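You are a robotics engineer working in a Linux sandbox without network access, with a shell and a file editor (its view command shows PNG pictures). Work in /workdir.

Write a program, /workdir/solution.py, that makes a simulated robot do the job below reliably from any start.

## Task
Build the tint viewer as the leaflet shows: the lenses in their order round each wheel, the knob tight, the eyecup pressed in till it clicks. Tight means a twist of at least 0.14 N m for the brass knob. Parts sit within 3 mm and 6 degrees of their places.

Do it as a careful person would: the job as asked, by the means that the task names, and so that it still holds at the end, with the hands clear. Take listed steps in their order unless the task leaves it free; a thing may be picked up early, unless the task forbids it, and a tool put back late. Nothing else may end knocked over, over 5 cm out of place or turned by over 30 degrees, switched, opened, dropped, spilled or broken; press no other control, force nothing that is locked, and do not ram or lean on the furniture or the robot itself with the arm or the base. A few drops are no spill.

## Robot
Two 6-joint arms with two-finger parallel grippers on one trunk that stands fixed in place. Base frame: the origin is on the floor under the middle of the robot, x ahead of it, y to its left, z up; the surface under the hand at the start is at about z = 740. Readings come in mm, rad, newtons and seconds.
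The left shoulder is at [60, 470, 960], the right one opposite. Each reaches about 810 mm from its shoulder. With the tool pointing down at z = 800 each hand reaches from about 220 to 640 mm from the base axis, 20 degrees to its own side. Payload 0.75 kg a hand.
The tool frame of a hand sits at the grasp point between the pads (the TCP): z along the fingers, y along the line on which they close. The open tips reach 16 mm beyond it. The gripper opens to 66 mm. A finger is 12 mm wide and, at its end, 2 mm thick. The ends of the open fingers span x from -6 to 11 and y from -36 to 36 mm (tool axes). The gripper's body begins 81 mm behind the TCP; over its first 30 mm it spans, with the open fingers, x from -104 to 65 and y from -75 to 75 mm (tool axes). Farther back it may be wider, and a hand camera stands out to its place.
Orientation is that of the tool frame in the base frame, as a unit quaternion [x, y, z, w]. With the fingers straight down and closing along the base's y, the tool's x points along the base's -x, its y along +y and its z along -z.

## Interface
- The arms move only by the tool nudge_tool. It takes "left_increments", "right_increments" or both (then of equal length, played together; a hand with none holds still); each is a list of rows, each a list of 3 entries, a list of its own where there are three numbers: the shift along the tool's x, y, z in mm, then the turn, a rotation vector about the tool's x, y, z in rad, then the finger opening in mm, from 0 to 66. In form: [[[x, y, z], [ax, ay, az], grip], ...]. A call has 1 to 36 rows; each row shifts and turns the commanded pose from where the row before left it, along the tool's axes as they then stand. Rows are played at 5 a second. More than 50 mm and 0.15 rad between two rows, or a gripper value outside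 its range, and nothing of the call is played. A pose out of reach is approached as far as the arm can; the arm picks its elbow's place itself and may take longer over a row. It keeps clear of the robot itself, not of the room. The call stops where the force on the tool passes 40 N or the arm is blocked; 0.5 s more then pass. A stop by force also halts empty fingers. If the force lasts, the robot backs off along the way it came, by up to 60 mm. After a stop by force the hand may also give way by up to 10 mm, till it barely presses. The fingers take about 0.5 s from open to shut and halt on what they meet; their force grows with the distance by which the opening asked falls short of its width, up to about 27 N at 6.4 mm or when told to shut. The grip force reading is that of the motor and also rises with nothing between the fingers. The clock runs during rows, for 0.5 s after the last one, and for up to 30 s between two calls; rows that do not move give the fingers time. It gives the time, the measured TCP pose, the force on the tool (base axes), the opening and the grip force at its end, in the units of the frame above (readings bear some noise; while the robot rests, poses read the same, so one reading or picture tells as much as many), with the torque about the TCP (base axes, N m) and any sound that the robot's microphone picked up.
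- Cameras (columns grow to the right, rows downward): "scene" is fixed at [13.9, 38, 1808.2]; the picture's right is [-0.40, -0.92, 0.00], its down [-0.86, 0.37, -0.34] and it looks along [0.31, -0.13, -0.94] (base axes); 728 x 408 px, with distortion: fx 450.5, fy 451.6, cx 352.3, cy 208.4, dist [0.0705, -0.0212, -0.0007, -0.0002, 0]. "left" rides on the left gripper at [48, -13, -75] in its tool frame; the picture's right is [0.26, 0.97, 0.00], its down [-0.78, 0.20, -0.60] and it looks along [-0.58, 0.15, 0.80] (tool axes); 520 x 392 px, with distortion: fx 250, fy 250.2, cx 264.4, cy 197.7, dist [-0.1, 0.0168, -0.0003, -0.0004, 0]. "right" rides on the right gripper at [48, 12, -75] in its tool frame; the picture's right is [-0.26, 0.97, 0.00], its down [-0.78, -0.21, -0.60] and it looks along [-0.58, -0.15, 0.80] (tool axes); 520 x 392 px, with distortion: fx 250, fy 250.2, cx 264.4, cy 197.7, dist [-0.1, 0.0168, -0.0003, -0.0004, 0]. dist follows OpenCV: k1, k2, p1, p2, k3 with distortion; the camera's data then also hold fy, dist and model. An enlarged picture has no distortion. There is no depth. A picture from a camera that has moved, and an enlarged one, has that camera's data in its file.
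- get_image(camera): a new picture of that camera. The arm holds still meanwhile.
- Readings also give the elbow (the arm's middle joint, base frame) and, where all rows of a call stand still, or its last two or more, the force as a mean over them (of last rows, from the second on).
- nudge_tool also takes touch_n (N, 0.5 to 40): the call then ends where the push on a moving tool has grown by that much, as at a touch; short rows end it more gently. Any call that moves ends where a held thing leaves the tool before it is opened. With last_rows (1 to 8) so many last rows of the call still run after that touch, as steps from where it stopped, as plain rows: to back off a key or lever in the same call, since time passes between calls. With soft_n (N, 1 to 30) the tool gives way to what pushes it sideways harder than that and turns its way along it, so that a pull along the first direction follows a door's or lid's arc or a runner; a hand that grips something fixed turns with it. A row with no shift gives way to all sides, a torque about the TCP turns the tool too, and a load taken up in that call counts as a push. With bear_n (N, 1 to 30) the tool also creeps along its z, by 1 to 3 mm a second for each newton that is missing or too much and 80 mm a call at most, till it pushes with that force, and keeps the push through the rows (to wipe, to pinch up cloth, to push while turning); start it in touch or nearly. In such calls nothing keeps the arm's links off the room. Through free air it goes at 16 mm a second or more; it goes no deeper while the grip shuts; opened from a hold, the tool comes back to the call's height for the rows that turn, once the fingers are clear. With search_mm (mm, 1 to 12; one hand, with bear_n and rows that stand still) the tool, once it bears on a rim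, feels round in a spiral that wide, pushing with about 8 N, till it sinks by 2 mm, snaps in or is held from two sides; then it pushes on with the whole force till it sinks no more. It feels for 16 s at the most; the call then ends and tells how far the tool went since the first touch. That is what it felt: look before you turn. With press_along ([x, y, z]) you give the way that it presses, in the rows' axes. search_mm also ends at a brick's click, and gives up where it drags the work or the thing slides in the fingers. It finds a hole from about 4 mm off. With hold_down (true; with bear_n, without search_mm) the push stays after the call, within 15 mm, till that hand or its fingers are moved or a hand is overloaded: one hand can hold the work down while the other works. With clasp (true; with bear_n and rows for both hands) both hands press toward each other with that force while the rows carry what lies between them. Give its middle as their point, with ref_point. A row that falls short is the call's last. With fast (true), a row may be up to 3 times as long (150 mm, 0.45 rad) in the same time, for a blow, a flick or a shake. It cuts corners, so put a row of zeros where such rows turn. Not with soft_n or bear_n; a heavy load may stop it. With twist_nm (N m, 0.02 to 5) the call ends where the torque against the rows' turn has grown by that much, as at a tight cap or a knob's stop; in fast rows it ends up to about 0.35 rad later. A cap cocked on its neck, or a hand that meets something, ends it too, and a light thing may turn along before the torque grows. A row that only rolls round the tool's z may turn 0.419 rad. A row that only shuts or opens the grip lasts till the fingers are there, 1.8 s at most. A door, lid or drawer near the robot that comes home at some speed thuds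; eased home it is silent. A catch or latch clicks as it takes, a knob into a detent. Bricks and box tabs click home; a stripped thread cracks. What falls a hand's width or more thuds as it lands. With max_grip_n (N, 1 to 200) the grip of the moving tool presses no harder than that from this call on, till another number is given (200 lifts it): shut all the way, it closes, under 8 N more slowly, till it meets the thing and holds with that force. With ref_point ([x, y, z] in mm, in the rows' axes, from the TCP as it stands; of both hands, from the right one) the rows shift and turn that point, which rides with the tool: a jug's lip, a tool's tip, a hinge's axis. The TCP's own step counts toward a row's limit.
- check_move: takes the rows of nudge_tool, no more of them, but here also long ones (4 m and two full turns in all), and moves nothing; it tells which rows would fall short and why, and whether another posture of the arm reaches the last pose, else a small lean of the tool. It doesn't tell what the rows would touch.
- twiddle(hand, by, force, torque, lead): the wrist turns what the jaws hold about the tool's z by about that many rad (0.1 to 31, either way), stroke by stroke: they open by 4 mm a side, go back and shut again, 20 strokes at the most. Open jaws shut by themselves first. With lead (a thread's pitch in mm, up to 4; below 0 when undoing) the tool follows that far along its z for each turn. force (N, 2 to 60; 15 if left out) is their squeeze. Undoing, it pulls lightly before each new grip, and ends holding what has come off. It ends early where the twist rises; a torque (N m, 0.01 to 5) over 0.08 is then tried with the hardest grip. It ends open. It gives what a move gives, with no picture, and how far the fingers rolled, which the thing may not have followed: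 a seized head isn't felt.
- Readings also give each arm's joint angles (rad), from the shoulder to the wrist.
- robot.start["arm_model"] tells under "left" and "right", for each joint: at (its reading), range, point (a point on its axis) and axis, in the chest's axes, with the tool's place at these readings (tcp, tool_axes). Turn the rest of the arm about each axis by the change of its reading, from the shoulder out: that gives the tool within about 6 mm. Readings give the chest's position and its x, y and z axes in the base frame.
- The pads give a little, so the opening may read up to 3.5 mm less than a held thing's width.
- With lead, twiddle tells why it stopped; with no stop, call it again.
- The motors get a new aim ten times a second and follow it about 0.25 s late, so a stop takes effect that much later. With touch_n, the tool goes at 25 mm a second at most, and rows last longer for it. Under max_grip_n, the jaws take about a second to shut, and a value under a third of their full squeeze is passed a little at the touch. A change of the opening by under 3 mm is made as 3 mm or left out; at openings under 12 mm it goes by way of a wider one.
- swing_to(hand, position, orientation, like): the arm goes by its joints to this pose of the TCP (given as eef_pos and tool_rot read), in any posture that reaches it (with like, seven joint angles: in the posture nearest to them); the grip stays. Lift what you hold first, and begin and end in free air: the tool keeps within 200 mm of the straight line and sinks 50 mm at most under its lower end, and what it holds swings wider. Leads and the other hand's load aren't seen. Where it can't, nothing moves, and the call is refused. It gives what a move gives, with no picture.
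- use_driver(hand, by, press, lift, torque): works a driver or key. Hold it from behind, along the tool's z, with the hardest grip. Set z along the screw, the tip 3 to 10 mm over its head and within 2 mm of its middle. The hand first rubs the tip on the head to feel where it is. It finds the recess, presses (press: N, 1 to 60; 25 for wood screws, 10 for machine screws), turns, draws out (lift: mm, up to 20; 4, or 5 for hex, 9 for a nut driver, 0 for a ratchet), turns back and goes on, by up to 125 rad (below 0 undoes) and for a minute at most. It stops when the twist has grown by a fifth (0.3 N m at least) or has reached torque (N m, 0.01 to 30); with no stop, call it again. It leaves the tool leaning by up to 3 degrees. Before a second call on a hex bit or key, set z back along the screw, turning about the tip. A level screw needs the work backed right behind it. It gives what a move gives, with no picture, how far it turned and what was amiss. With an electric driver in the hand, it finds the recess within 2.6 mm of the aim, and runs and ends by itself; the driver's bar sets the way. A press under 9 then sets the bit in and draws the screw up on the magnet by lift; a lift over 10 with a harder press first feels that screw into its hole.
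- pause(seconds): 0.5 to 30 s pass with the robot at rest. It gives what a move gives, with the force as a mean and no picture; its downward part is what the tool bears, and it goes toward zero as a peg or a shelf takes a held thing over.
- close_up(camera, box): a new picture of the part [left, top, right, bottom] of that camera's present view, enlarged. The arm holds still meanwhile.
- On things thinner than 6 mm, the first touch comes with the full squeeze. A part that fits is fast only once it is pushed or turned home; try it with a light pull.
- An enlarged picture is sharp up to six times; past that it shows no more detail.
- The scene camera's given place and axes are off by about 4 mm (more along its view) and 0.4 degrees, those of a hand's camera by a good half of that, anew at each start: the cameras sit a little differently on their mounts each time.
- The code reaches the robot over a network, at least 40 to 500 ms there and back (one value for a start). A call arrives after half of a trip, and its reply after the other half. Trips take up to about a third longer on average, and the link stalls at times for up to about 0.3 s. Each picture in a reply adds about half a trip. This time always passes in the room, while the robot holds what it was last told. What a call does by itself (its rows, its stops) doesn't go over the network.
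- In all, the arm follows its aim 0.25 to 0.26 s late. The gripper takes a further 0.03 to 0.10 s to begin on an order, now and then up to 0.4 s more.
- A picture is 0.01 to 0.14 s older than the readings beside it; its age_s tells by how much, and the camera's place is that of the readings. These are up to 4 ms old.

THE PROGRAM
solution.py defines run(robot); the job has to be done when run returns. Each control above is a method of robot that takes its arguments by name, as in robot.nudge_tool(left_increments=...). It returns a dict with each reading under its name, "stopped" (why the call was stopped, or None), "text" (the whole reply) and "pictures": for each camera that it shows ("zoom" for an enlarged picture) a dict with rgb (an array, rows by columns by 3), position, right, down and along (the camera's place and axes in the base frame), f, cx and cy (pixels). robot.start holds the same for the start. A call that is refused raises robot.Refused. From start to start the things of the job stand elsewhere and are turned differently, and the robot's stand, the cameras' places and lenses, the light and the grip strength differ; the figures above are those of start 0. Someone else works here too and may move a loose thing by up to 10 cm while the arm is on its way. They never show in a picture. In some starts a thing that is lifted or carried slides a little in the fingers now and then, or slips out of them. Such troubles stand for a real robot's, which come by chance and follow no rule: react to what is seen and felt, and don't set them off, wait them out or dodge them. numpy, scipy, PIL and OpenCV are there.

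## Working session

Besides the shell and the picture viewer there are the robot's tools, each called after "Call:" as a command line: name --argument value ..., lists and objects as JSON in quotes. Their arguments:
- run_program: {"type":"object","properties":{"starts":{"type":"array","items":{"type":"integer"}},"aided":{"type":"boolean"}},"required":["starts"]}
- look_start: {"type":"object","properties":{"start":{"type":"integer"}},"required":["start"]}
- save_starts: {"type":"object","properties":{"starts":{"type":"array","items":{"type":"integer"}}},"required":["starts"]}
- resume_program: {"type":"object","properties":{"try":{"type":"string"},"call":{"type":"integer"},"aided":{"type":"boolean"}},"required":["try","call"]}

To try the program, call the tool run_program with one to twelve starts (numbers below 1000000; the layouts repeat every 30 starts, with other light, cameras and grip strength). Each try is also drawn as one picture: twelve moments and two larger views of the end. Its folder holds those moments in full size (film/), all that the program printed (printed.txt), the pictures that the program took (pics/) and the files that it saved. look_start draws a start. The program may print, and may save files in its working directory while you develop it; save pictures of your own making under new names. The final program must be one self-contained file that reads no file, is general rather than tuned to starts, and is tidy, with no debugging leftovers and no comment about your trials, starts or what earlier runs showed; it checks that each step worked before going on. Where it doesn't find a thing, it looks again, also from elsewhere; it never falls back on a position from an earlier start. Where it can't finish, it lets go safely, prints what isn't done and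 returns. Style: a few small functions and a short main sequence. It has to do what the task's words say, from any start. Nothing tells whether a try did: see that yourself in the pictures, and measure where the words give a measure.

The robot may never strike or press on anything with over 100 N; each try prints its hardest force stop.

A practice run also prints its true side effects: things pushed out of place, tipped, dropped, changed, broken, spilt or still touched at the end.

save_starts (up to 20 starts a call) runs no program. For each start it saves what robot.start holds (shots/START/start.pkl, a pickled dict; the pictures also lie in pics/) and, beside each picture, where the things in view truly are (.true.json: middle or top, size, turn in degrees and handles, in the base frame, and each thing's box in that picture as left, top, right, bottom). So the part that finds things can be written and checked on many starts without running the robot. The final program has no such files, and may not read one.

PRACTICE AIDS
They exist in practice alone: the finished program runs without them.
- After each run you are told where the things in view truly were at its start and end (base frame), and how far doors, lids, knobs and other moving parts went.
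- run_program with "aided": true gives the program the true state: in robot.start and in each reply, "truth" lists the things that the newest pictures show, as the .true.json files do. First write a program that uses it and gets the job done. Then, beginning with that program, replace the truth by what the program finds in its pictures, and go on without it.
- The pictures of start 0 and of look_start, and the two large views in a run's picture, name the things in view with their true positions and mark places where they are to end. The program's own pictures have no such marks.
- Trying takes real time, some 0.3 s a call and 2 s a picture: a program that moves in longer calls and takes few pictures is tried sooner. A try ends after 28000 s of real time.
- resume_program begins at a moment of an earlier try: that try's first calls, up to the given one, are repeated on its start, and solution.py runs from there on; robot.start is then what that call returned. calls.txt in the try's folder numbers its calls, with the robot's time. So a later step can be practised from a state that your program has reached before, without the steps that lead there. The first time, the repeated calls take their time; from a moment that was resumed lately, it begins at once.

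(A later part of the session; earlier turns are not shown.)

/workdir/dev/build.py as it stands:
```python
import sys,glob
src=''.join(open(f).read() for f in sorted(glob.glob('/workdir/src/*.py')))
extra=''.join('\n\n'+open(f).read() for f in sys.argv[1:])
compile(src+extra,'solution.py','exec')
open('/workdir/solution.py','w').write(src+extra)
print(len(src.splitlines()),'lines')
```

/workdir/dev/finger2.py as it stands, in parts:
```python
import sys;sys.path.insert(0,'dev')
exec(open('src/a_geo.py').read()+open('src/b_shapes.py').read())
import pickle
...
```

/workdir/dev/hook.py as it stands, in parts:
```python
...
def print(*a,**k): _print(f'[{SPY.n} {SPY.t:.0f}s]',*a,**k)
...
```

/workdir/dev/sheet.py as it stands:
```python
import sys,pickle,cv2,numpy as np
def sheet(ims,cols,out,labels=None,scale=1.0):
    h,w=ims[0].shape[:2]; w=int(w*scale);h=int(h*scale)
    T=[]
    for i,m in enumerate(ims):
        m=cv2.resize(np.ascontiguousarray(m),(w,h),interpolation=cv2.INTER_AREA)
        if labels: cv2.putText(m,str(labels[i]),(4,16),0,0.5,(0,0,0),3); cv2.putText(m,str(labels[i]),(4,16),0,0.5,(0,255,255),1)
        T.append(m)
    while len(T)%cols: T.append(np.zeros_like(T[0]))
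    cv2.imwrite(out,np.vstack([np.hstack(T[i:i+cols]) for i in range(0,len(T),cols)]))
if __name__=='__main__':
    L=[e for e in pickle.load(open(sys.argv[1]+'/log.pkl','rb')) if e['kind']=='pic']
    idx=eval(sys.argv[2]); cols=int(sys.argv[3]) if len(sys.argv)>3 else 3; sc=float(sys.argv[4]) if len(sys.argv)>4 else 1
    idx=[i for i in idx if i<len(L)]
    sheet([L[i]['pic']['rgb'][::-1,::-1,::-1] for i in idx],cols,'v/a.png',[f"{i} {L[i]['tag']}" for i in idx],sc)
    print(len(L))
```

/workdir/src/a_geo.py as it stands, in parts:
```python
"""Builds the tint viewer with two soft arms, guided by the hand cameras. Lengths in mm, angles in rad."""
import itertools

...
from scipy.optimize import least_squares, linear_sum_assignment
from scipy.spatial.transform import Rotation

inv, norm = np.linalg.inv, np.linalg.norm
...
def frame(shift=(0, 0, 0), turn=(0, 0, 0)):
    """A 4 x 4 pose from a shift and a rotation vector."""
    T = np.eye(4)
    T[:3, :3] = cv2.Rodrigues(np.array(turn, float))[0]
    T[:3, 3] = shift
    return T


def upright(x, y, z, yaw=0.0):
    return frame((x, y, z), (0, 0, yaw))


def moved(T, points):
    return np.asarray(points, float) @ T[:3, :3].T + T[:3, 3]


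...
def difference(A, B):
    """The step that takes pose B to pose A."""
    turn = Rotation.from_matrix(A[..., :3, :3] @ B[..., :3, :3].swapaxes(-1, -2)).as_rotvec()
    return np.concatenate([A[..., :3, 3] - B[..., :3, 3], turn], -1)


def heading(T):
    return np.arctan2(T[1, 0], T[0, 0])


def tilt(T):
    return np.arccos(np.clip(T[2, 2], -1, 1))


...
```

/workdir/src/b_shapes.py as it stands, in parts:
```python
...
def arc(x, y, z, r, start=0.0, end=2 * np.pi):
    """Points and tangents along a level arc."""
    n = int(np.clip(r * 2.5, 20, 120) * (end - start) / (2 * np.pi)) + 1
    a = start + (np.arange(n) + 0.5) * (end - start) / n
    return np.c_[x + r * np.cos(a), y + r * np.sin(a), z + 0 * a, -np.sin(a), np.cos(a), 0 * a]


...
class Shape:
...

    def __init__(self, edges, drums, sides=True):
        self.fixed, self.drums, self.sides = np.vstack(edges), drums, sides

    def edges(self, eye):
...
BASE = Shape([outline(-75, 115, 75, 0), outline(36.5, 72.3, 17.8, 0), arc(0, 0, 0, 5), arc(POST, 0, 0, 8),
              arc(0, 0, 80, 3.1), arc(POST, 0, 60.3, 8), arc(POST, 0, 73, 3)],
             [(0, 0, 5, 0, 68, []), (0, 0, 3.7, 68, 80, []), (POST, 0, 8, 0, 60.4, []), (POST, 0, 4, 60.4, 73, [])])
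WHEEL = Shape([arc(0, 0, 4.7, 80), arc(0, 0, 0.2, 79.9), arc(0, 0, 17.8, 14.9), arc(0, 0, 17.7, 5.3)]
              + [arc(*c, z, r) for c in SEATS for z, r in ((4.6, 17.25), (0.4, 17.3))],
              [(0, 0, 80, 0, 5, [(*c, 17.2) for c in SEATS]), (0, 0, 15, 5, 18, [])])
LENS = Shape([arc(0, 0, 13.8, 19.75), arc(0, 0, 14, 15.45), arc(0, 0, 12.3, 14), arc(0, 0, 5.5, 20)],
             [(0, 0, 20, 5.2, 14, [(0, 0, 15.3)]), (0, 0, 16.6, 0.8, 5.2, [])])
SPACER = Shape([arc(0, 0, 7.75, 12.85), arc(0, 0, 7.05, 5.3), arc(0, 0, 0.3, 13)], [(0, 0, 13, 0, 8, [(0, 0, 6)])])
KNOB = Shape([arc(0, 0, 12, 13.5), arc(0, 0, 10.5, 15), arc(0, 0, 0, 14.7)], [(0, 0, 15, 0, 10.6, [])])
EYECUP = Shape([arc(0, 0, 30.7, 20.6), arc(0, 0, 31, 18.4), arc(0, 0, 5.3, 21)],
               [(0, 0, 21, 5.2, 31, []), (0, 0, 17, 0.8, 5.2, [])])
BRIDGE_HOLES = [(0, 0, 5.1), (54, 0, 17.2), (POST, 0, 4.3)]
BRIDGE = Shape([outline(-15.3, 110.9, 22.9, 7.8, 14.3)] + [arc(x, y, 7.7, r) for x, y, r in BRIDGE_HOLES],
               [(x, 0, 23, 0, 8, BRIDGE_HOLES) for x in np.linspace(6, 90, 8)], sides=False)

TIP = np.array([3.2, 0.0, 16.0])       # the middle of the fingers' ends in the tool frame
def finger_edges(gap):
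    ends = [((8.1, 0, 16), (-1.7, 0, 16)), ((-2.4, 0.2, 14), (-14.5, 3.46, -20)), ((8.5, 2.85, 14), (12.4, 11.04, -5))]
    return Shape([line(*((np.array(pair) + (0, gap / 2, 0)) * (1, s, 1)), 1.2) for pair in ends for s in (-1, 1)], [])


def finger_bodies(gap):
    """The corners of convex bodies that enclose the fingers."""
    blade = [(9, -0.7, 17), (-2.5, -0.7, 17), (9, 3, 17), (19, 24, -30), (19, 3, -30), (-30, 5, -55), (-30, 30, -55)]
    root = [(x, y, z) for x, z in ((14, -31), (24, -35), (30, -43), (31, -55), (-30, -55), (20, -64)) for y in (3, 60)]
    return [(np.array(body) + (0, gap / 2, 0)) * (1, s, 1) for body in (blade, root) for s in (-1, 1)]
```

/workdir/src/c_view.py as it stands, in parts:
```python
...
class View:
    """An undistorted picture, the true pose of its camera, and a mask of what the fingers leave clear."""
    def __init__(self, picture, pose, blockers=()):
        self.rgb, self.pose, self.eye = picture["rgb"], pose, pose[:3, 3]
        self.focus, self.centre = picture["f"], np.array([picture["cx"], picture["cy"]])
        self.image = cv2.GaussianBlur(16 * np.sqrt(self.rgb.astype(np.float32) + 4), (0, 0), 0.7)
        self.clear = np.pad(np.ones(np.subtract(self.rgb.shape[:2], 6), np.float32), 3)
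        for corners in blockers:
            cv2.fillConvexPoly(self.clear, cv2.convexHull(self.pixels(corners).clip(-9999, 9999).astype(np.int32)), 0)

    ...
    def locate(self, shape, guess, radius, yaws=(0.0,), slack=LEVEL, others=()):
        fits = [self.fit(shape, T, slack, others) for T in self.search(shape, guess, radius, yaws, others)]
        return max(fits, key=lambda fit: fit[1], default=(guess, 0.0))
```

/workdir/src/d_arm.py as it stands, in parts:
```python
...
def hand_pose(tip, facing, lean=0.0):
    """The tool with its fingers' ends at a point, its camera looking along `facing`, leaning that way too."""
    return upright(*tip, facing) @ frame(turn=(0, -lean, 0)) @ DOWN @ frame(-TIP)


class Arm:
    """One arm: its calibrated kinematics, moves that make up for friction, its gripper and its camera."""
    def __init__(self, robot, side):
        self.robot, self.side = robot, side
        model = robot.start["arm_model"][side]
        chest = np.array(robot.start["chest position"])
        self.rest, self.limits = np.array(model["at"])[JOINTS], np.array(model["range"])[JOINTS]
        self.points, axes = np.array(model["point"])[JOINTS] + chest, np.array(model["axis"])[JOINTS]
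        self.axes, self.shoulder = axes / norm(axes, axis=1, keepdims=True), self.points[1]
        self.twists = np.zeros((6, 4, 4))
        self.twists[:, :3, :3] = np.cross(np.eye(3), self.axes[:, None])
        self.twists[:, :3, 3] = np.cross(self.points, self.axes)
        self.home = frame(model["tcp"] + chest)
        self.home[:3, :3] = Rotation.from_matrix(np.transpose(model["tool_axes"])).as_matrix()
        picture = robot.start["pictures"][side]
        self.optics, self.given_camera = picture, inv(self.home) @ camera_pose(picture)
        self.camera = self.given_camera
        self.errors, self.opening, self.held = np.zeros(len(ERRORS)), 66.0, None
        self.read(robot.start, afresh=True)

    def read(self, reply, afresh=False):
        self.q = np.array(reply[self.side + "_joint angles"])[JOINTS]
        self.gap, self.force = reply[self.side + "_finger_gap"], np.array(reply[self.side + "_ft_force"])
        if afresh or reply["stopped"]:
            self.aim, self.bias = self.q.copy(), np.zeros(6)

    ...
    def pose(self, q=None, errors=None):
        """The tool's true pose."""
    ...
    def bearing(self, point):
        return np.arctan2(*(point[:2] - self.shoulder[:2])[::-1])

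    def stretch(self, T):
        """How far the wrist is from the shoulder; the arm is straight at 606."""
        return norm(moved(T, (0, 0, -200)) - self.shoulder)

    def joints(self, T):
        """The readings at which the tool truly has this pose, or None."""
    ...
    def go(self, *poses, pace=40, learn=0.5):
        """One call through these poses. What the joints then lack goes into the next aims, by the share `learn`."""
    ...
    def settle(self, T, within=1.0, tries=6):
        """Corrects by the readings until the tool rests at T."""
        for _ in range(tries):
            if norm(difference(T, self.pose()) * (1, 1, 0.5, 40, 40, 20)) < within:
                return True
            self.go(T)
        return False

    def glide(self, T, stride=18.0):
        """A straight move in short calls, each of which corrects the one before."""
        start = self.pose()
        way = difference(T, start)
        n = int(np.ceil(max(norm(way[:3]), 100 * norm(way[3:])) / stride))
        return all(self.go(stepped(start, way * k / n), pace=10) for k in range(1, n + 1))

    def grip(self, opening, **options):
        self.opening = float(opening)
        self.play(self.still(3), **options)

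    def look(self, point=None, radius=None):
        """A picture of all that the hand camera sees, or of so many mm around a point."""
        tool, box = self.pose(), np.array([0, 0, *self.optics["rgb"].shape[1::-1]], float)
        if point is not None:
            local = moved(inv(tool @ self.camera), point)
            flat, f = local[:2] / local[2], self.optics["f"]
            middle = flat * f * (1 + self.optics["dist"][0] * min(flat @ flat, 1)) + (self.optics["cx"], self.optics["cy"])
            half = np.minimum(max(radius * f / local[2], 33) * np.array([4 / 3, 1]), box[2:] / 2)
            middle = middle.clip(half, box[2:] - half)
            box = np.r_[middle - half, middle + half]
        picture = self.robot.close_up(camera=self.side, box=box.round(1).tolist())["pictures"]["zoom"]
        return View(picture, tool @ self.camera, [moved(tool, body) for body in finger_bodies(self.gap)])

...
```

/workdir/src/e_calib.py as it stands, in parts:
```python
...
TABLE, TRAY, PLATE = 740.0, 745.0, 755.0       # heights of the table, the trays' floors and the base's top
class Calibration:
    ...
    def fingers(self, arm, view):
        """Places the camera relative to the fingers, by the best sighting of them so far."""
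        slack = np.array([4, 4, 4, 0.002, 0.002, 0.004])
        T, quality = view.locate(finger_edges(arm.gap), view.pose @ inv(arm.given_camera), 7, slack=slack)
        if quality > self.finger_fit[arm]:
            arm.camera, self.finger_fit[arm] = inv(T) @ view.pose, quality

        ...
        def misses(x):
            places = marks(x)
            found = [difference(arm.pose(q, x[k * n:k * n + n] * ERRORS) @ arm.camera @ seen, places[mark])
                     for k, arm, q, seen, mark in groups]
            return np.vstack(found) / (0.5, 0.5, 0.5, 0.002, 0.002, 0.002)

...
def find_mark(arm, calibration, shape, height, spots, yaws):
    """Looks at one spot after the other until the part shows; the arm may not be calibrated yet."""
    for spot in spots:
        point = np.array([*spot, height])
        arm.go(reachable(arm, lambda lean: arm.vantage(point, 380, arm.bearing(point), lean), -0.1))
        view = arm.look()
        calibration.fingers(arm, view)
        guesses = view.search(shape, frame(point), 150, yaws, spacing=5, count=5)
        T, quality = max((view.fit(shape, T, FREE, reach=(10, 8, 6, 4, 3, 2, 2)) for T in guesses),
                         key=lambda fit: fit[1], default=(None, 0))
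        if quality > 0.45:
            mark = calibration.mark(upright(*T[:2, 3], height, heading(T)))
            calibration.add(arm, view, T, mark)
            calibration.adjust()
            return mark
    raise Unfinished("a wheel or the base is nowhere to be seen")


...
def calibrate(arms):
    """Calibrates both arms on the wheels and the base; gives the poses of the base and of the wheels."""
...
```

View /workdir/v/a.png

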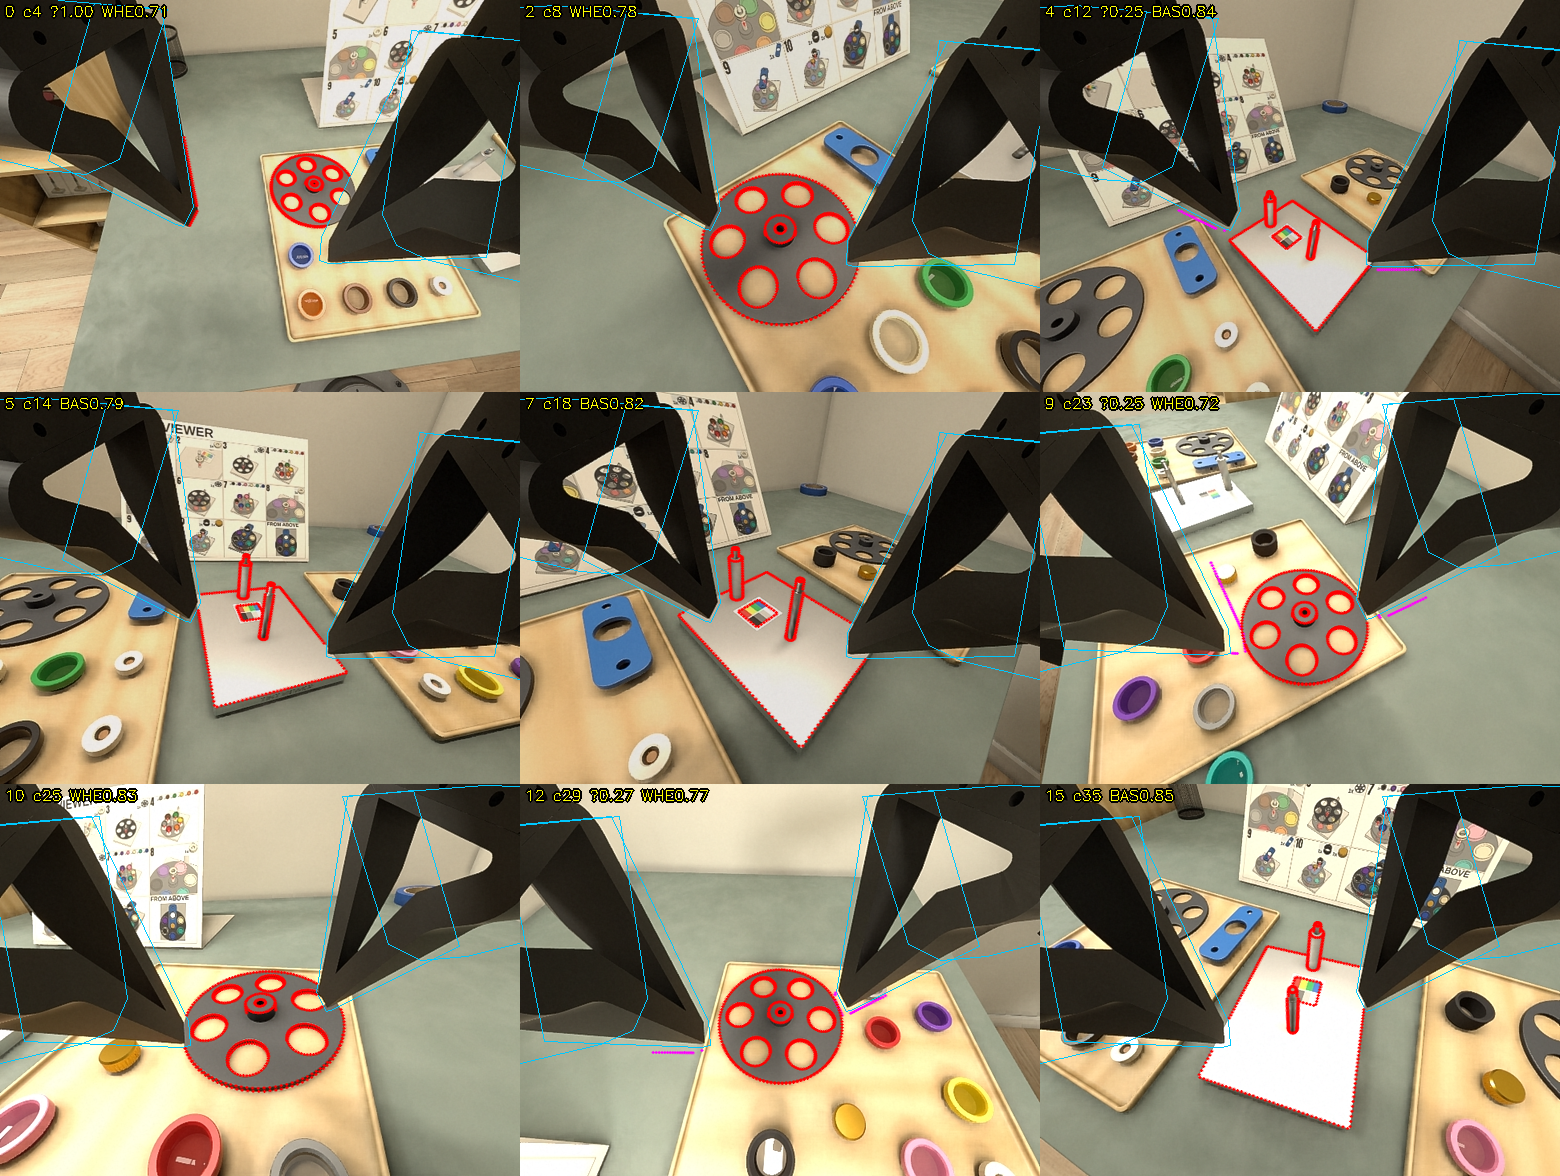

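```bash
cd /workdir && python3 - <<'E'
s=open('src/c_view.py').read()
s=s.replace('self.rgb, self.pose, self.eye = picture["rgb"], pose, pose[:3, 3]','self.picture, self.rgb, self.pose, self.eye = picture, picture["rgb"], pose, pose[:3, 3]')
open('src/c_view.py','w').write(s)
s=open('src/e_calib.py').read()
s=s.replace("""        T, quality = view.locate(finger_edges(arm.gap), view.pose @ inv(arm.given_camera), 7, slack=slack)
""","""        whole = View(view.picture, view.pose)
        T, quality = whole.locate(finger_edges(arm.gap), view.pose @ inv(arm.given_camera), 7, slack=slack)
""").replace("""            view = arm.look()
            calibration.fingers(arm, view)
""","""            view = arm.look()
            calibration.fingers(arm, view)
""").replace("""        slack = np.array([4, 4, 4, 0.002, 0.002, 0.004])
""","""        if self.finger_fit[arm] > 0.93:
            return
        slack = np.array([4, 4, 4, 0.002, 0.002, 0.004])
""")
open('src/e_calib.py','w').write(s)
s=open('src/a_geo.py').read()
s=s.replace("from scipy.spatial.transform","from scipy.spatial import ConvexHull\nfrom scipy.spatial.transform")
open('src/a_geo.py','w').write(s)
s=open('src/b_shapes.py').read()
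s=s.replace('''    def __init__(self, edges, drums, sides=True):
        self.fixed, self.drums, self.sides = np.vstack(edges), drums, sides
''','''    def __init__(self, edges, drums, width=0.0, hold=0.0, sides=True):
        self.fixed, self.drums, self.sides = np.vstack(edges), drums, sides
        self.width, self.hold = width, hold       # where it is gripped: how wide it is there, and how high that is
        self.skin = np.vstack([self.fixed] + [arc(x, y, z, r)[::2] for x, y, r, z0, z1, _ in drums
                                              for z in np.linspace(z0, z1, 2 + int(z1 - z0) // 8)])[:, :3]
''')
s=s.replace("(0, 0, 15, 5, 18, [])])","(0, 0, 15, 5, 18, [])], 30, 8)")
s=s.replace("(0, 0, 16.6, 0.8, 5.2, [])])","(0, 0, 16.6, 0.8, 5.2, [])], 40, 7)")
s=s.replace("[(0, 0, 13, 0, 8, [(0, 0, 6)])])","[(0, 0, 13, 0, 8, [(0, 0, 6)])], 26, 1.5)")
s=s.replace("[(0, 0, 15, 0, 10.6, [])])","[(0, 0, 15, 0, 10.6, [])], 30, 3)")
s=s.replace("(0, 0, 17, 0.8, 5.2, [])])","(0, 0, 17, 0.8, 5.2, [])], 42, 14)")
s=s.replace("np.linspace(6, 90, 8)], sides=False)","np.linspace(6, 90, 8)], 46, 2, sides=False)")
s+='''

def box(xs, ys, zs):
    return np.array(list(itertools.product(xs, ys, zs)), float)


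@functools.lru_cache
def gripper_faces(gap):
    bodies = finger_bodies(gap) + [box((-104, 65), (-75, 75), (-81, -200)), box((34, 62), (-27, 27), (-66, -81))]
    return [ConvexHull(body).equations for body in bodies]


def clearance(tool, gap, points):
    """About how far the gripper stays from the nearest of the points."""
    local = moved(inv(tool), points)
    return min((local @ faces[:, :3].T + faces[:, 3]).max(1).min(initial=99) for faces in gripper_faces(gap))
'''
open('src/b_shapes.py','w').write(s)
s=open('src/a_geo.py').read()
s=s.replace("import itertools","import functools\nimport itertools")
open('src/a_geo.py','w').write(s)
E
cat >> dev/hook.py <<'E'
def checkpoint(tag,state):
    import copy
    class P(pickle.Pickler):
        def persistent_id(s,o):
            if o is SPY: return 'SPY'
            if isinstance(o,Shape):
                for n,v in globals().items():
                    if v is o: return 'G'+n
            if isinstance(o,type) and globals().get(o.__name__) is o and o.__module__==Arm.__module__: return 'G'+o.__name__
    with open(f'ck_{SPY.n}.pkl','wb') as f: P(f).dump(state)
    print('checkpoint',tag)
def restore(b64,n):
    import base64,io,zlib
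    class U(pickle.Unpickler):
        def persistent_load(s,i): return SPY if i=='SPY' else globals()[i[1:]]
    SPY.n=n
    return U(io.BytesIO(zlib.decompress(base64.b64decode(b64)))).load()
E
cat > dev/embed.py <<'E'
# python3 dev/embed.py runs/X n  -> /tmp/ck.py defines STATE()
import sys,base64,zlib
b=base64.b64encode(zlib.compress(open(f'{sys.argv[1]}/ck_{sys.argv[2]}.pkl','rb').read())).decode()
open('/tmp/ck.py','w').write(f'def STATE(): return restore("{b}",{sys.argv[2]})\n')
E
sed -i 's/        self.optics, self.given_camera = picture, inv(self.home) @ camera_pose(picture)/        self.optics, self.given_camera = dict(picture, rgb=None, size=picture["rgb"].shape[1::-1]), inv(self.home) @ camera_pose(picture)/; s/\*self.optics\["rgb"\].shape\[1::-1\]/*self.optics["size"]/' src/d_arm.py
cat > /tmp/lib.py <<'E'
def up(z): return frame((0,0,z))
def tips(T): return moved(T,TIP)
def deg(a): return round(float(np.degrees(a)),1)
def travel(a,T,z=875):
    P=a.pose();w=[]
    if tips(P)[2]<z-10:
        Q=up(z-tips(P)[2])@P
        if a.joints(Q) is not None: w.append(Q)
    if tips(T)[2]<z-10: w.append(up(z-tips(T)[2])@T)
    a.go(*w,T,learn=0.3)
def lean_for(a,pts):
    for l in np.arange(0,.7,.03):
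        if all(a.stretch(hand_pose((*p[:2],875),a.bearing(p),l))<588 for p in pts): return l
def rep(a,T,tag):
    print(tag,'err',difference(a.pose(),T)[:3].round(1),'F',a.force,'gap',a.gap,'lag',((a.aim-a.q)*1e3).round(0))
E
cat > /tmp/test1.py <<'E'
def test(robot):
    arms=L,R=[Arm(robot,'left'),Arm(robot,'right')]
    C,base,wheels=calibrate(arms)
    print('misses',C.misses.round(1),'fingers',list(C.finger_fit.values()))
    for a in arms: print(difference(a.camera,a.given_camera))
    checkpoint('cal',(arms,base,wheels,robot.start['truth']))
    a=min(arms,key=lambda a:norm(base[:2,3]-a.shoulder[:2]));p=base[:3,3];l=lean_for(a,[p]);print('lean',deg(l))
    G=hand_pose(p+(0,0,12),a.bearing(p),l);a.opening=50
    travel(a,up(90)@G);v=a.look();base,q=v.locate(BASE,base,10);print(q,base[:3,3],deg(heading(base)))
    G=hand_pose(base[:3,3]+(0,0,12),a.bearing(p),l)
    a.glide(G);a.settle(G);rep(a,G,'down');a.look();a.grip(0);rep(a,G,'shut');a.look()
    for k in range(1,8):
        T=frame((-10*k,3*k,0))@G;a.go(T,pace=10);rep(a,T,'drag')
    a.grip(50);rep(a,T,'open');a.glide(up(90)@T);v=a.look();base,q=v.locate(BASE,frame((-70,21,0))@base,20,(-.2,-.1,0,.1,.2));print(q,base[:3,3],deg(heading(base)))
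    checkpoint('drag',(arms,base,wheels,robot.start['truth']))
E
python3 dev/build.py dev/hook.py /tmp/lib.py /tmp/test1.py
```

```text
576 lines
```

Call:
run_program --starts '[3]' --aided true

```text
start 3: the program ran to its end; ended at 90 s after 62 calls; force stops 0; side effects: none; picture: runs/012_start3/film.png
truly, at the start (base frame, mm): tint viewer base middle [520.0, -65.0, 787.0], turned -84.0 degrees; white spacer middle [339.0, 84.0, 755.0], turned -90.0 degrees; white spacer middle [409.0, 84.0, 755.0], turned -90.0 degrees; white spacer middle [339.0, -244.0, 755.0], turned -90.0 degrees; lens wheel middle [533.0, 230.0, 754.0], turned -90.0 degrees; red tint lens middle [407.0, -374.0, 752.0], turned -90.0 degrees; orange tint lens middle [337.0, 282.0, 752.0], turned -90.0 degrees; yellow tint lens middle [337.0, -306.0, 752.0], turned -90.0 degrees; green tint lens middle [407.0, 146.0, 752.0], turned -90.0 degrees; brown tint lens middle [337.0, 214.0, 752.0], turned -90.0 degrees; grey tint lens middle [399.0, -452.0, 752.0], turned 118.0 degrees; lens wheel middle [533.0, -390.0, 754.0], turned -90.0 degrees; blue tint lens middle [407.0, 282.0, 752.0], turned -90.0 degrees; teal tint lens middle [337.0, -442.0, 752.0], turned -90.0 degrees; cream tint lens middle [407.0, 214.0, 752.0], turned -90.0 degrees; pink tint lens middle [407.0, -306.0, 752.0], turned -90.0 degrees
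truly, at the end (base frame, mm): tint viewer base middle [449.0, -44.0, 787.0], turned -87.0 degrees; white spacer middle [339.0, 84.0, 755.0], turned -90.0 degrees; white spacer middle [409.0, 84.0, 755.0], turned -90.0 degrees; white spacer middle [339.0, -244.0, 755.0], turned -90.0 degrees; lens wheel middle [533.0, 230.0, 754.0], turned -90.0 degrees; red tint lens middle [407.0, -374.0, 752.0], turned -90.0 degrees; orange tint lens middle [337.0, 282.0, 752.0], turned -90.0 degrees; yellow tint lens middle [337.0, -306.0, 752.0], turned -90.0 degrees; green tint lens middle [407.0, 146.0, 752.0], turned -90.0 degrees; brown tint lens middle [337.0, 214.0, 752.0], turned -90.0 degrees; lens wheel middle [533.0, -390.0, 754.0], turned -90.0 degrees; blue tint lens middle [407.0, 282.0, 752.0], turned -90.0 degrees; teal tint lens middle [337.0, -442.0, 752.0], turned -90.0 degrees; cream tint lens middle [407.0, 214.0, 752.0], turned -90.0 degrees; pink tint lens middle [407.0, -306.0, 752.0], turned -90.0 degrees; purple tint lens middle [337.0, -374.0, 752.0], turned -90.0 degrees
[38 62s] misses [2.7 1.4 3.2 2.4 1.2 3.6 0.9 1.5 1.  3.5 3.  2.1 0.8 1.6 1.7 2.4 1.5] fingers [np.float64(1.0), np.float64(1.0)]
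[38 62s] [ 0.98 -0.72 -0.51 -0.    0.    0.  ]
[38 62s] [-2.33 -3.22  0.68 -0.    0.    0.  ]
[38 62s] checkpoint cal
[38 62s] lean 8.6
[40 66s] 0.8754208754208754 [504.06 -69.98 754.44] 6.0
[45 72s] down err [-0.   0.1 -1.2] F [-0.2 -0.2  1.3] gap 50.0 lag [ -0.   0.  12.   0. -10.  -3.]
[47 74s] shut err [-0.2  0.2 -1.2] F [ 0.2 -0.5  3.3] gap 9.7 lag [ -0.   0.  12.  -1. -10.  -3.]
[49 75s] drag err [ 6.9 -4.5 -2. ] F [ 9.7  6.6 -4.6] gap 9.7 lag [ 16. -38.  16.  -2.  -1.   6.]
[50 77s] drag err [  9.2 -10.1  -1.6] F [11.1  4.8 -5.5] gap 9.7 lag [ 32. -33.   6.   1.   4.  -1.]
[51 78s] drag err [ 11.  -11.   -1.5] F [10.4  2.8 -5. ] gap 9.7 lag [ 44. -41.  21.   7. -10.   0.]
[52 79s] drag err [ 7.  -9.7 -2. ] F [ 7.4  1.  -4.1] gap 9.7 lag [ 48. -38.  11.  12.  -7.  -5.]
[53 80s] drag err [ 3.7 -6.  -1.2] F [ 7.9  2.2 -7.4] gap 9.7 lag [ 50. -38.  12.  10. -12.  -8.]
[54 81s] drag err [-0.9  1.2 -0.6] F [ 6.   1.2 -5.8] gap 9.7 lag [ 41. -39.  14.  11.  -9.  -9.]
[55 82s] drag err [-1.2  0.6 -0.9] F [ 7.8  3.3 -5.2] gap 9.7 lag [ 40. -39.  11.  12.  -7.  -3.]
[56 84s] open err [-15.5  15.1   5.4] F [ 3.8  2.6 -2.5] gap 49.7 lag [  7. -27.   9.   1.  -5.  -1.]
[62 90s] 0.915129151291513 [433.47 -45.77 755.49] 2.8
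[62 90s] checkpoint drag
[62 90s] real 81 s, cpu 10 s
```

```bash
cd /workdir && python3 dev/embed.py runs/012_start3 62 && cat >> /tmp/lib.py <<'E'
def tpose(truth,name,k=0,z=TRAY):
    t=[t for t in truth if t['name'].startswith(name)][k];return upright(*t['centre'][:2],z)
def pick(a,shape,T,l,facing=None,yaws=(0,),at=(0,0),radius=40):
    facing=a.bearing(T[:3,3]) if facing is None else facing
    G=lambda T:hand_pose(moved(T,(*at,shape.hold+5*abs(np.sin(l)))),facing,l)
    a.opening=min(66,shape.width+18)
    travel(a,up(55)@G(T));v=a.look(T[:3,3],radius*1.3);T,q=v.locate(shape,T,14,yaws);print('pick sees',round(q,2),T[:3,3],deg(tilt(T)))
    a.glide(up(20)@G(T));a.settle(up(20)@G(T),1.5);a.glide(G(T),10);a.settle(G(T));rep(a,G(T),'at')
    v=a.look(T[:3,3],radius);T2,q=v.locate(shape,T,3);print('  again',round(q,2),difference(T2,T)[:3])
    a.grip(0);H=inv(a.pose())@T2;rep(a,G(T),'shut');a.glide(up(12)@G(T));a.go(up(55)@G(T))
    return inhand(a,shape,H,radius)
def inhand(a,shape,H,radius=40):
    P=a.pose()@H;v=a.look(P[:3,3],radius);T,q=v.locate(shape,P,4,slack=np.array([3,3,3,.05,.05,.1]));d=difference(T,P)
    print('  in hand',round(q,2),d[:3],np.degrees(d[3:]),'gap',a.gap);return inv(a.pose())@T
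def seat(H,point,facing,l):
    T=hand_pose((0,0,0),facing,l);ax=(T@H)[:3,2];T=frame(turn=np.cross(ax,(0,0,1)))@T
    return frame(point-(T@H)[:3,3])@T
def lower(a,S,z0,steps):
    a.glide(up(z0)@S);print('settled',a.settle(up(z0)@S,.8));rep(a,up(z0)@S,'entry')
    for z in steps:
        a.go(up(z)@S,pace=10,learn=.3);rep(a,up(z)@S,f' z{z}')
def release(a,shape,S,z):
    a.grip(shape.width+8);rep(a,S,'open');a.glide(up(25)@S);a.go(up(z)@S)
E
cat > /tmp/test1.py <<'E'
def test(robot):
    arms,base,wheels,truth=STATE();L,R=arms
    for a in arms:a.bias*=0
    a=R;p=base[:3,3];f=a.bearing(p);l=lean_for(a,[p]);print('lean',l)
    H=pick(a,SPACER,tpose(truth,'white',2,751),l,radius=25)
    S=seat(H,p,f,l);travel(a,up(110)@S,890);v=a.look();base,q=v.locate(BASE,base,6,others=[(SPACER,a.pose()@H)]);print(q,base[:3,3]);p=base[:3,3]
    H=inhand(a,SPACER,H,25);S=seat(H,p,f,l)
    lower(a,S,84,[76,68,55,40,25,10,3,-1]);a.look();release(a,SPACER,S,100);v=a.look(p,40);T,q=v.locate(SPACER,base,3,others=[(BASE,base)]);print('spacer',q,difference(T,base))
    H=pick(a,WHEEL,wheels[1],l,radius=120)
    S=seat(H,p+(0,0,8),f,l);travel(a,up(100)@S,890);a.look()
    lower(a,S,76,[68,60,45,30,15,8,3,-1]);a.look();release(a,WHEEL,S,100);v=a.look();W,q=v.locate(WHEEL,S@H,3,(-.1,0,.1),others=[(BASE,base)]);print('wheel',q,difference(W,base))
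    checkpoint('wheel',(arms,base,wheels,truth,W))
E
python3 dev/build.py dev/hook.py /tmp/lib.py /tmp/ck.py /tmp/test1.py
```

```text
576 lines
```

Call:
resume_program --try "012_start3" --call 62 --aided true

```text
start 3: the program ran to its end; ended at 182 s after 79 calls; force stops 0; side effects: none; picture: runs/013_start3/film.png
truly, at the start (base frame, mm): tint viewer base middle [520.0, -65.0, 787.0], turned -84.0 degrees; white spacer middle [339.0, 84.0, 755.0], turned -90.0 degrees; white spacer middle [409.0, 84.0, 755.0], turned -90.0 degrees; white spacer middle [339.0, -244.0, 755.0], turned -90.0 degrees; lens wheel middle [533.0, 230.0, 754.0], turned -90.0 degrees; red tint lens middle [407.0, -374.0, 752.0], turned -90.0 degrees; orange tint lens middle [337.0, 282.0, 752.0], turned -90.0 degrees; yellow tint lens middle [337.0, -306.0, 752.0], turned -90.0 degrees; green tint lens middle [407.0, 146.0, 752.0], turned -90.0 degrees; brown tint lens middle [337.0, 214.0, 752.0], turned -90.0 degrees; grey tint lens middle [399.0, -452.0, 752.0], turned 118.0 degrees; lens wheel middle [533.0, -390.0, 754.0], turned -90.0 degrees; blue tint lens middle [407.0, 282.0, 752.0], turned -90.0 degrees; teal tint lens middle [337.0, -442.0, 752.0], turned -90.0 degrees; cream tint lens middle [407.0, 214.0, 752.0], turned -90.0 degrees; pink tint lens middle [407.0, -306.0, 752.0], turned -90.0 degrees
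truly, at the end (base frame, mm): tint viewer base middle [449.0, -44.0, 787.0], turned -87.0 degrees; white spacer middle [339.0, 84.0, 755.0], turned -90.0 degrees; white spacer middle [409.0, 84.0, 755.0], turned -90.0 degrees; lens wheel middle [533.0, 230.0, 754.0], turned -90.0 degrees; red tint lens middle [407.0, -374.0, 752.0], turned -90.0 degrees; orange tint lens middle [337.0, 282.0, 752.0], turned -90.0 degrees; yellow tint lens middle [337.0, -306.0, 752.0], turned -90.0 degrees; green tint lens middle [407.0, 146.0, 752.0], turned -90.0 degrees; brown tint lens middle [337.0, 214.0, 752.0], turned -90.0 degrees; lens wheel middle [429.0, -45.0, 773.0], turned -49.0 degrees; blue tint lens middle [407.0, 282.0, 752.0], turned -90.0 degrees; teal tint lens middle [337.0, -442.0, 752.0], turned -90.0 degrees; cream tint lens middle [407.0, 214.0, 752.0], turned -90.0 degrees; pink tint lens middle [407.0, -306.0, 752.0], turned -90.0 degrees; purple tint lens middle [337.0, -374.0, 752.0], turned -90.0 degrees; black tint lens middle [337.0, 146.0, 752.0], turned -90.0 degrees
23s] settled False
[90 123s] entry err [0.2 1.1 4.7] F [-3.3 -4.2 -2. ] gap 24.8 lag [  3. -15.   7.  -3.  -8.  -1.]
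[91 124s]  z76 err [-1.4 -0.  -2.4] F [-1.6 -0.6  0.7] gap 24.8 lag [-1.  6. -5. -1.  6. -7.]
[92 126s]  z68 err [-0.8  0.7 -1.4] F [-1.2  0.   8.6] gap 24.8 lag [-2. -2.  4. -2. -6. -6.]
[93 127s]  z55 err [ 0.2  1.2 11.6] F [-3.6 -3.4 11.1] gap 24.6 lag [ -3.  20.  10.  -0. -14.  -8.]
[94 128s]  z40 err [0.9 1.1 1.3] F [1.  1.2 1.2] gap 24.6 lag [-1.  7. 14.  0. -7. -3.]
[95 129s]  z25 err [0.4 2.3 0.8] F [0.5 1.4 1.7] gap 24.6 lag [-2.  5. 16. -1. -4. -1.]
[96 130s]  z10 err [1.1 1.4 2. ] F [2.4 3.7 2.7] gap 24.6 lag [-3. 10. 12. -1. -0. -1.]
[97 132s]  z3 err [0.9 1.2 1.6] F [2.3 3.2 1.4] gap 24.6 lag [-1. 11. 10. -0.  2. -2.]
[98 133s]  z-1 err [1.2 1.6 2.7] F [1.6 3.4 2.1] gap 24.6 lag [-2. 14.  6.  0.  4. -2.]
[100 134s] open err [-0.8  2.5  0.3] F [2.1 1.4 3.7] gap 34.6 lag [-5. 12.  5. -2.  4. -2.]
[104 138s] spacer 0.7758620689655172 [-1.68 -1.06  1.56  0.   -0.   -0.01]
[106 142s] pick sees 0.79 [ 533.58 -391.66  745.52] 0.1
[113 151s] at err [-0.8 -0.2 -0.9] F [-0.1 -0.2 -0.6] gap 47.8 lag [  0. -22. -10. -16.  -1.   3.]
[114 151s]   again 0.64 [ 0.25 -0.31  0.34]
[115 152s] shut err [-0.8 -0.2 -0.9] F [-0.4 -0.2  0.3] gap 29.2 lag [  0. -22. -10. -16.  -1.   3.]
[118 155s]   in hand 0.63 [0.03 0.17 0.08] [0.07 0.03 0.04] gap 29.2
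[127 167s] settled True
[127 167s] entry err [ 0.3 -0.3 -1. ] F [-1.3 -1.  -1.5] gap 29.2 lag [  3. -15.  -6.  -3.   2.  -8.]
[128 168s]  z68 err [ 0.1 -0.5  1.1] F [ 0.3  1.1 -0.4] gap 29.2 lag [ 4.  4.  2. -3. -4. -2.]
[129 170s]  z60 err [0.5 0.  2. ] F [ 0.2 -1.   0. ] gap 29.2 lag [ 4.  4.  8. -3. -8.  3.]
[130 171s]  z45 err [ 0.1 -0.2  6.5] F [-2.1 -3.  14. ] gap 29.2 lag [  4.  15.   3.  -3. -11.   4.]
[131 172s]  z30 err [-0.  -0.2 -1. ] F [-0.5 -0.5 -0.2] gap 29.2 lag [ 4.  5.  2. -4. -4.  4.]
[132 173s]  z15 err [ 0.1  0.1 -0.3] F [ 0.3  0.7 -1. ] gap 29.2 lag [ 4.  9. -4. -4.  4.  1.]
[133 174s]  z8 err [-0.6  0.5  1. ] F [-2.3 -1.9  0.2] gap 29.2 lag [ 2.  9. -8. -2. -5. -4.]
[134 175s]  z3 err [-0.1  0.5 -0.8] F [-1.4 -1.1  1.2] gap 29.2 lag [-1.  8. -2.  1.  2. -5.]
[135 177s]  z-1 err [0.1 0.8 2.7] F [-4.5 -5.7  6.7] gap 29.2 lag [ -1.   3.  12.   4. -21.  -4.]
[137 178s] open err [0.6 1.9 1.1] F [-3.2 -4.6  6.2] gap 38.1 lag [ -1.   2.  12.   2. -14.  -4.]
[141 182s] wheel 0.7459349593495935 [-1.16 -1.21  9.42 -0.   -0.    1.71]
[141 182s] checkpoint wheel
[141 182s] real 94 s, cpu 2 s
```

```bash
cd /workdir && head -12 runs/013_start3/printed.txt; python3 dev/show.py 013_start3 "range(12)" 3
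```

```text
[62 0s] lean 0.0
[64 94s] pick sees 0.76 [ 342.42 -242.83  752.31] 0.1
[74 106s] at err [-0.3 -0.7 -0.5] F [-0.7 -0.8  0.5] gap 43.5 lag [  4.  -4.  -6. -10.  -3.   6.]
[75 106s]   again 0.91 [-0.08  0.04 -0.03]
[76 107s] shut err [-0.1  0.4 -0.2] F [-0.9 -0.6 -0.5] gap 24.8 lag [ 1. -4. -4. -7. -3.  6.]
[79 109s]   in hand 0.95 [0.61 0.7  0.21] [ 0.09 -1.72 -0.  ] gap 24.8
[81 113s] 0.97 [433.58 -45.77 755.49]
[82 113s]   in hand 0.93 [ 0.09  0.02 -0.24] [-0.2  -0.18 -0.01] gap 24.8
[90 123s] settled False
[90 123s] entry err [0.2 1.1 4.7] F [-3.3 -4.2 -2. ] gap 24.8 lag [  3. -15.   7.  -3.  -8.  -1.]
[91 124s]  z76 err [-1.4 -0.  -2.4] F [-1.6 -0.6  0.7] gap 24.8 lag [-1.  6. -5. -1.  6. -7.]
[92 126s]  z68 err [-0.8  0.7 -1.4] F [-1.2  0.   8.6] gap 24.8 lag [-2. -2.  4. -2. -6. -6.]
13
```

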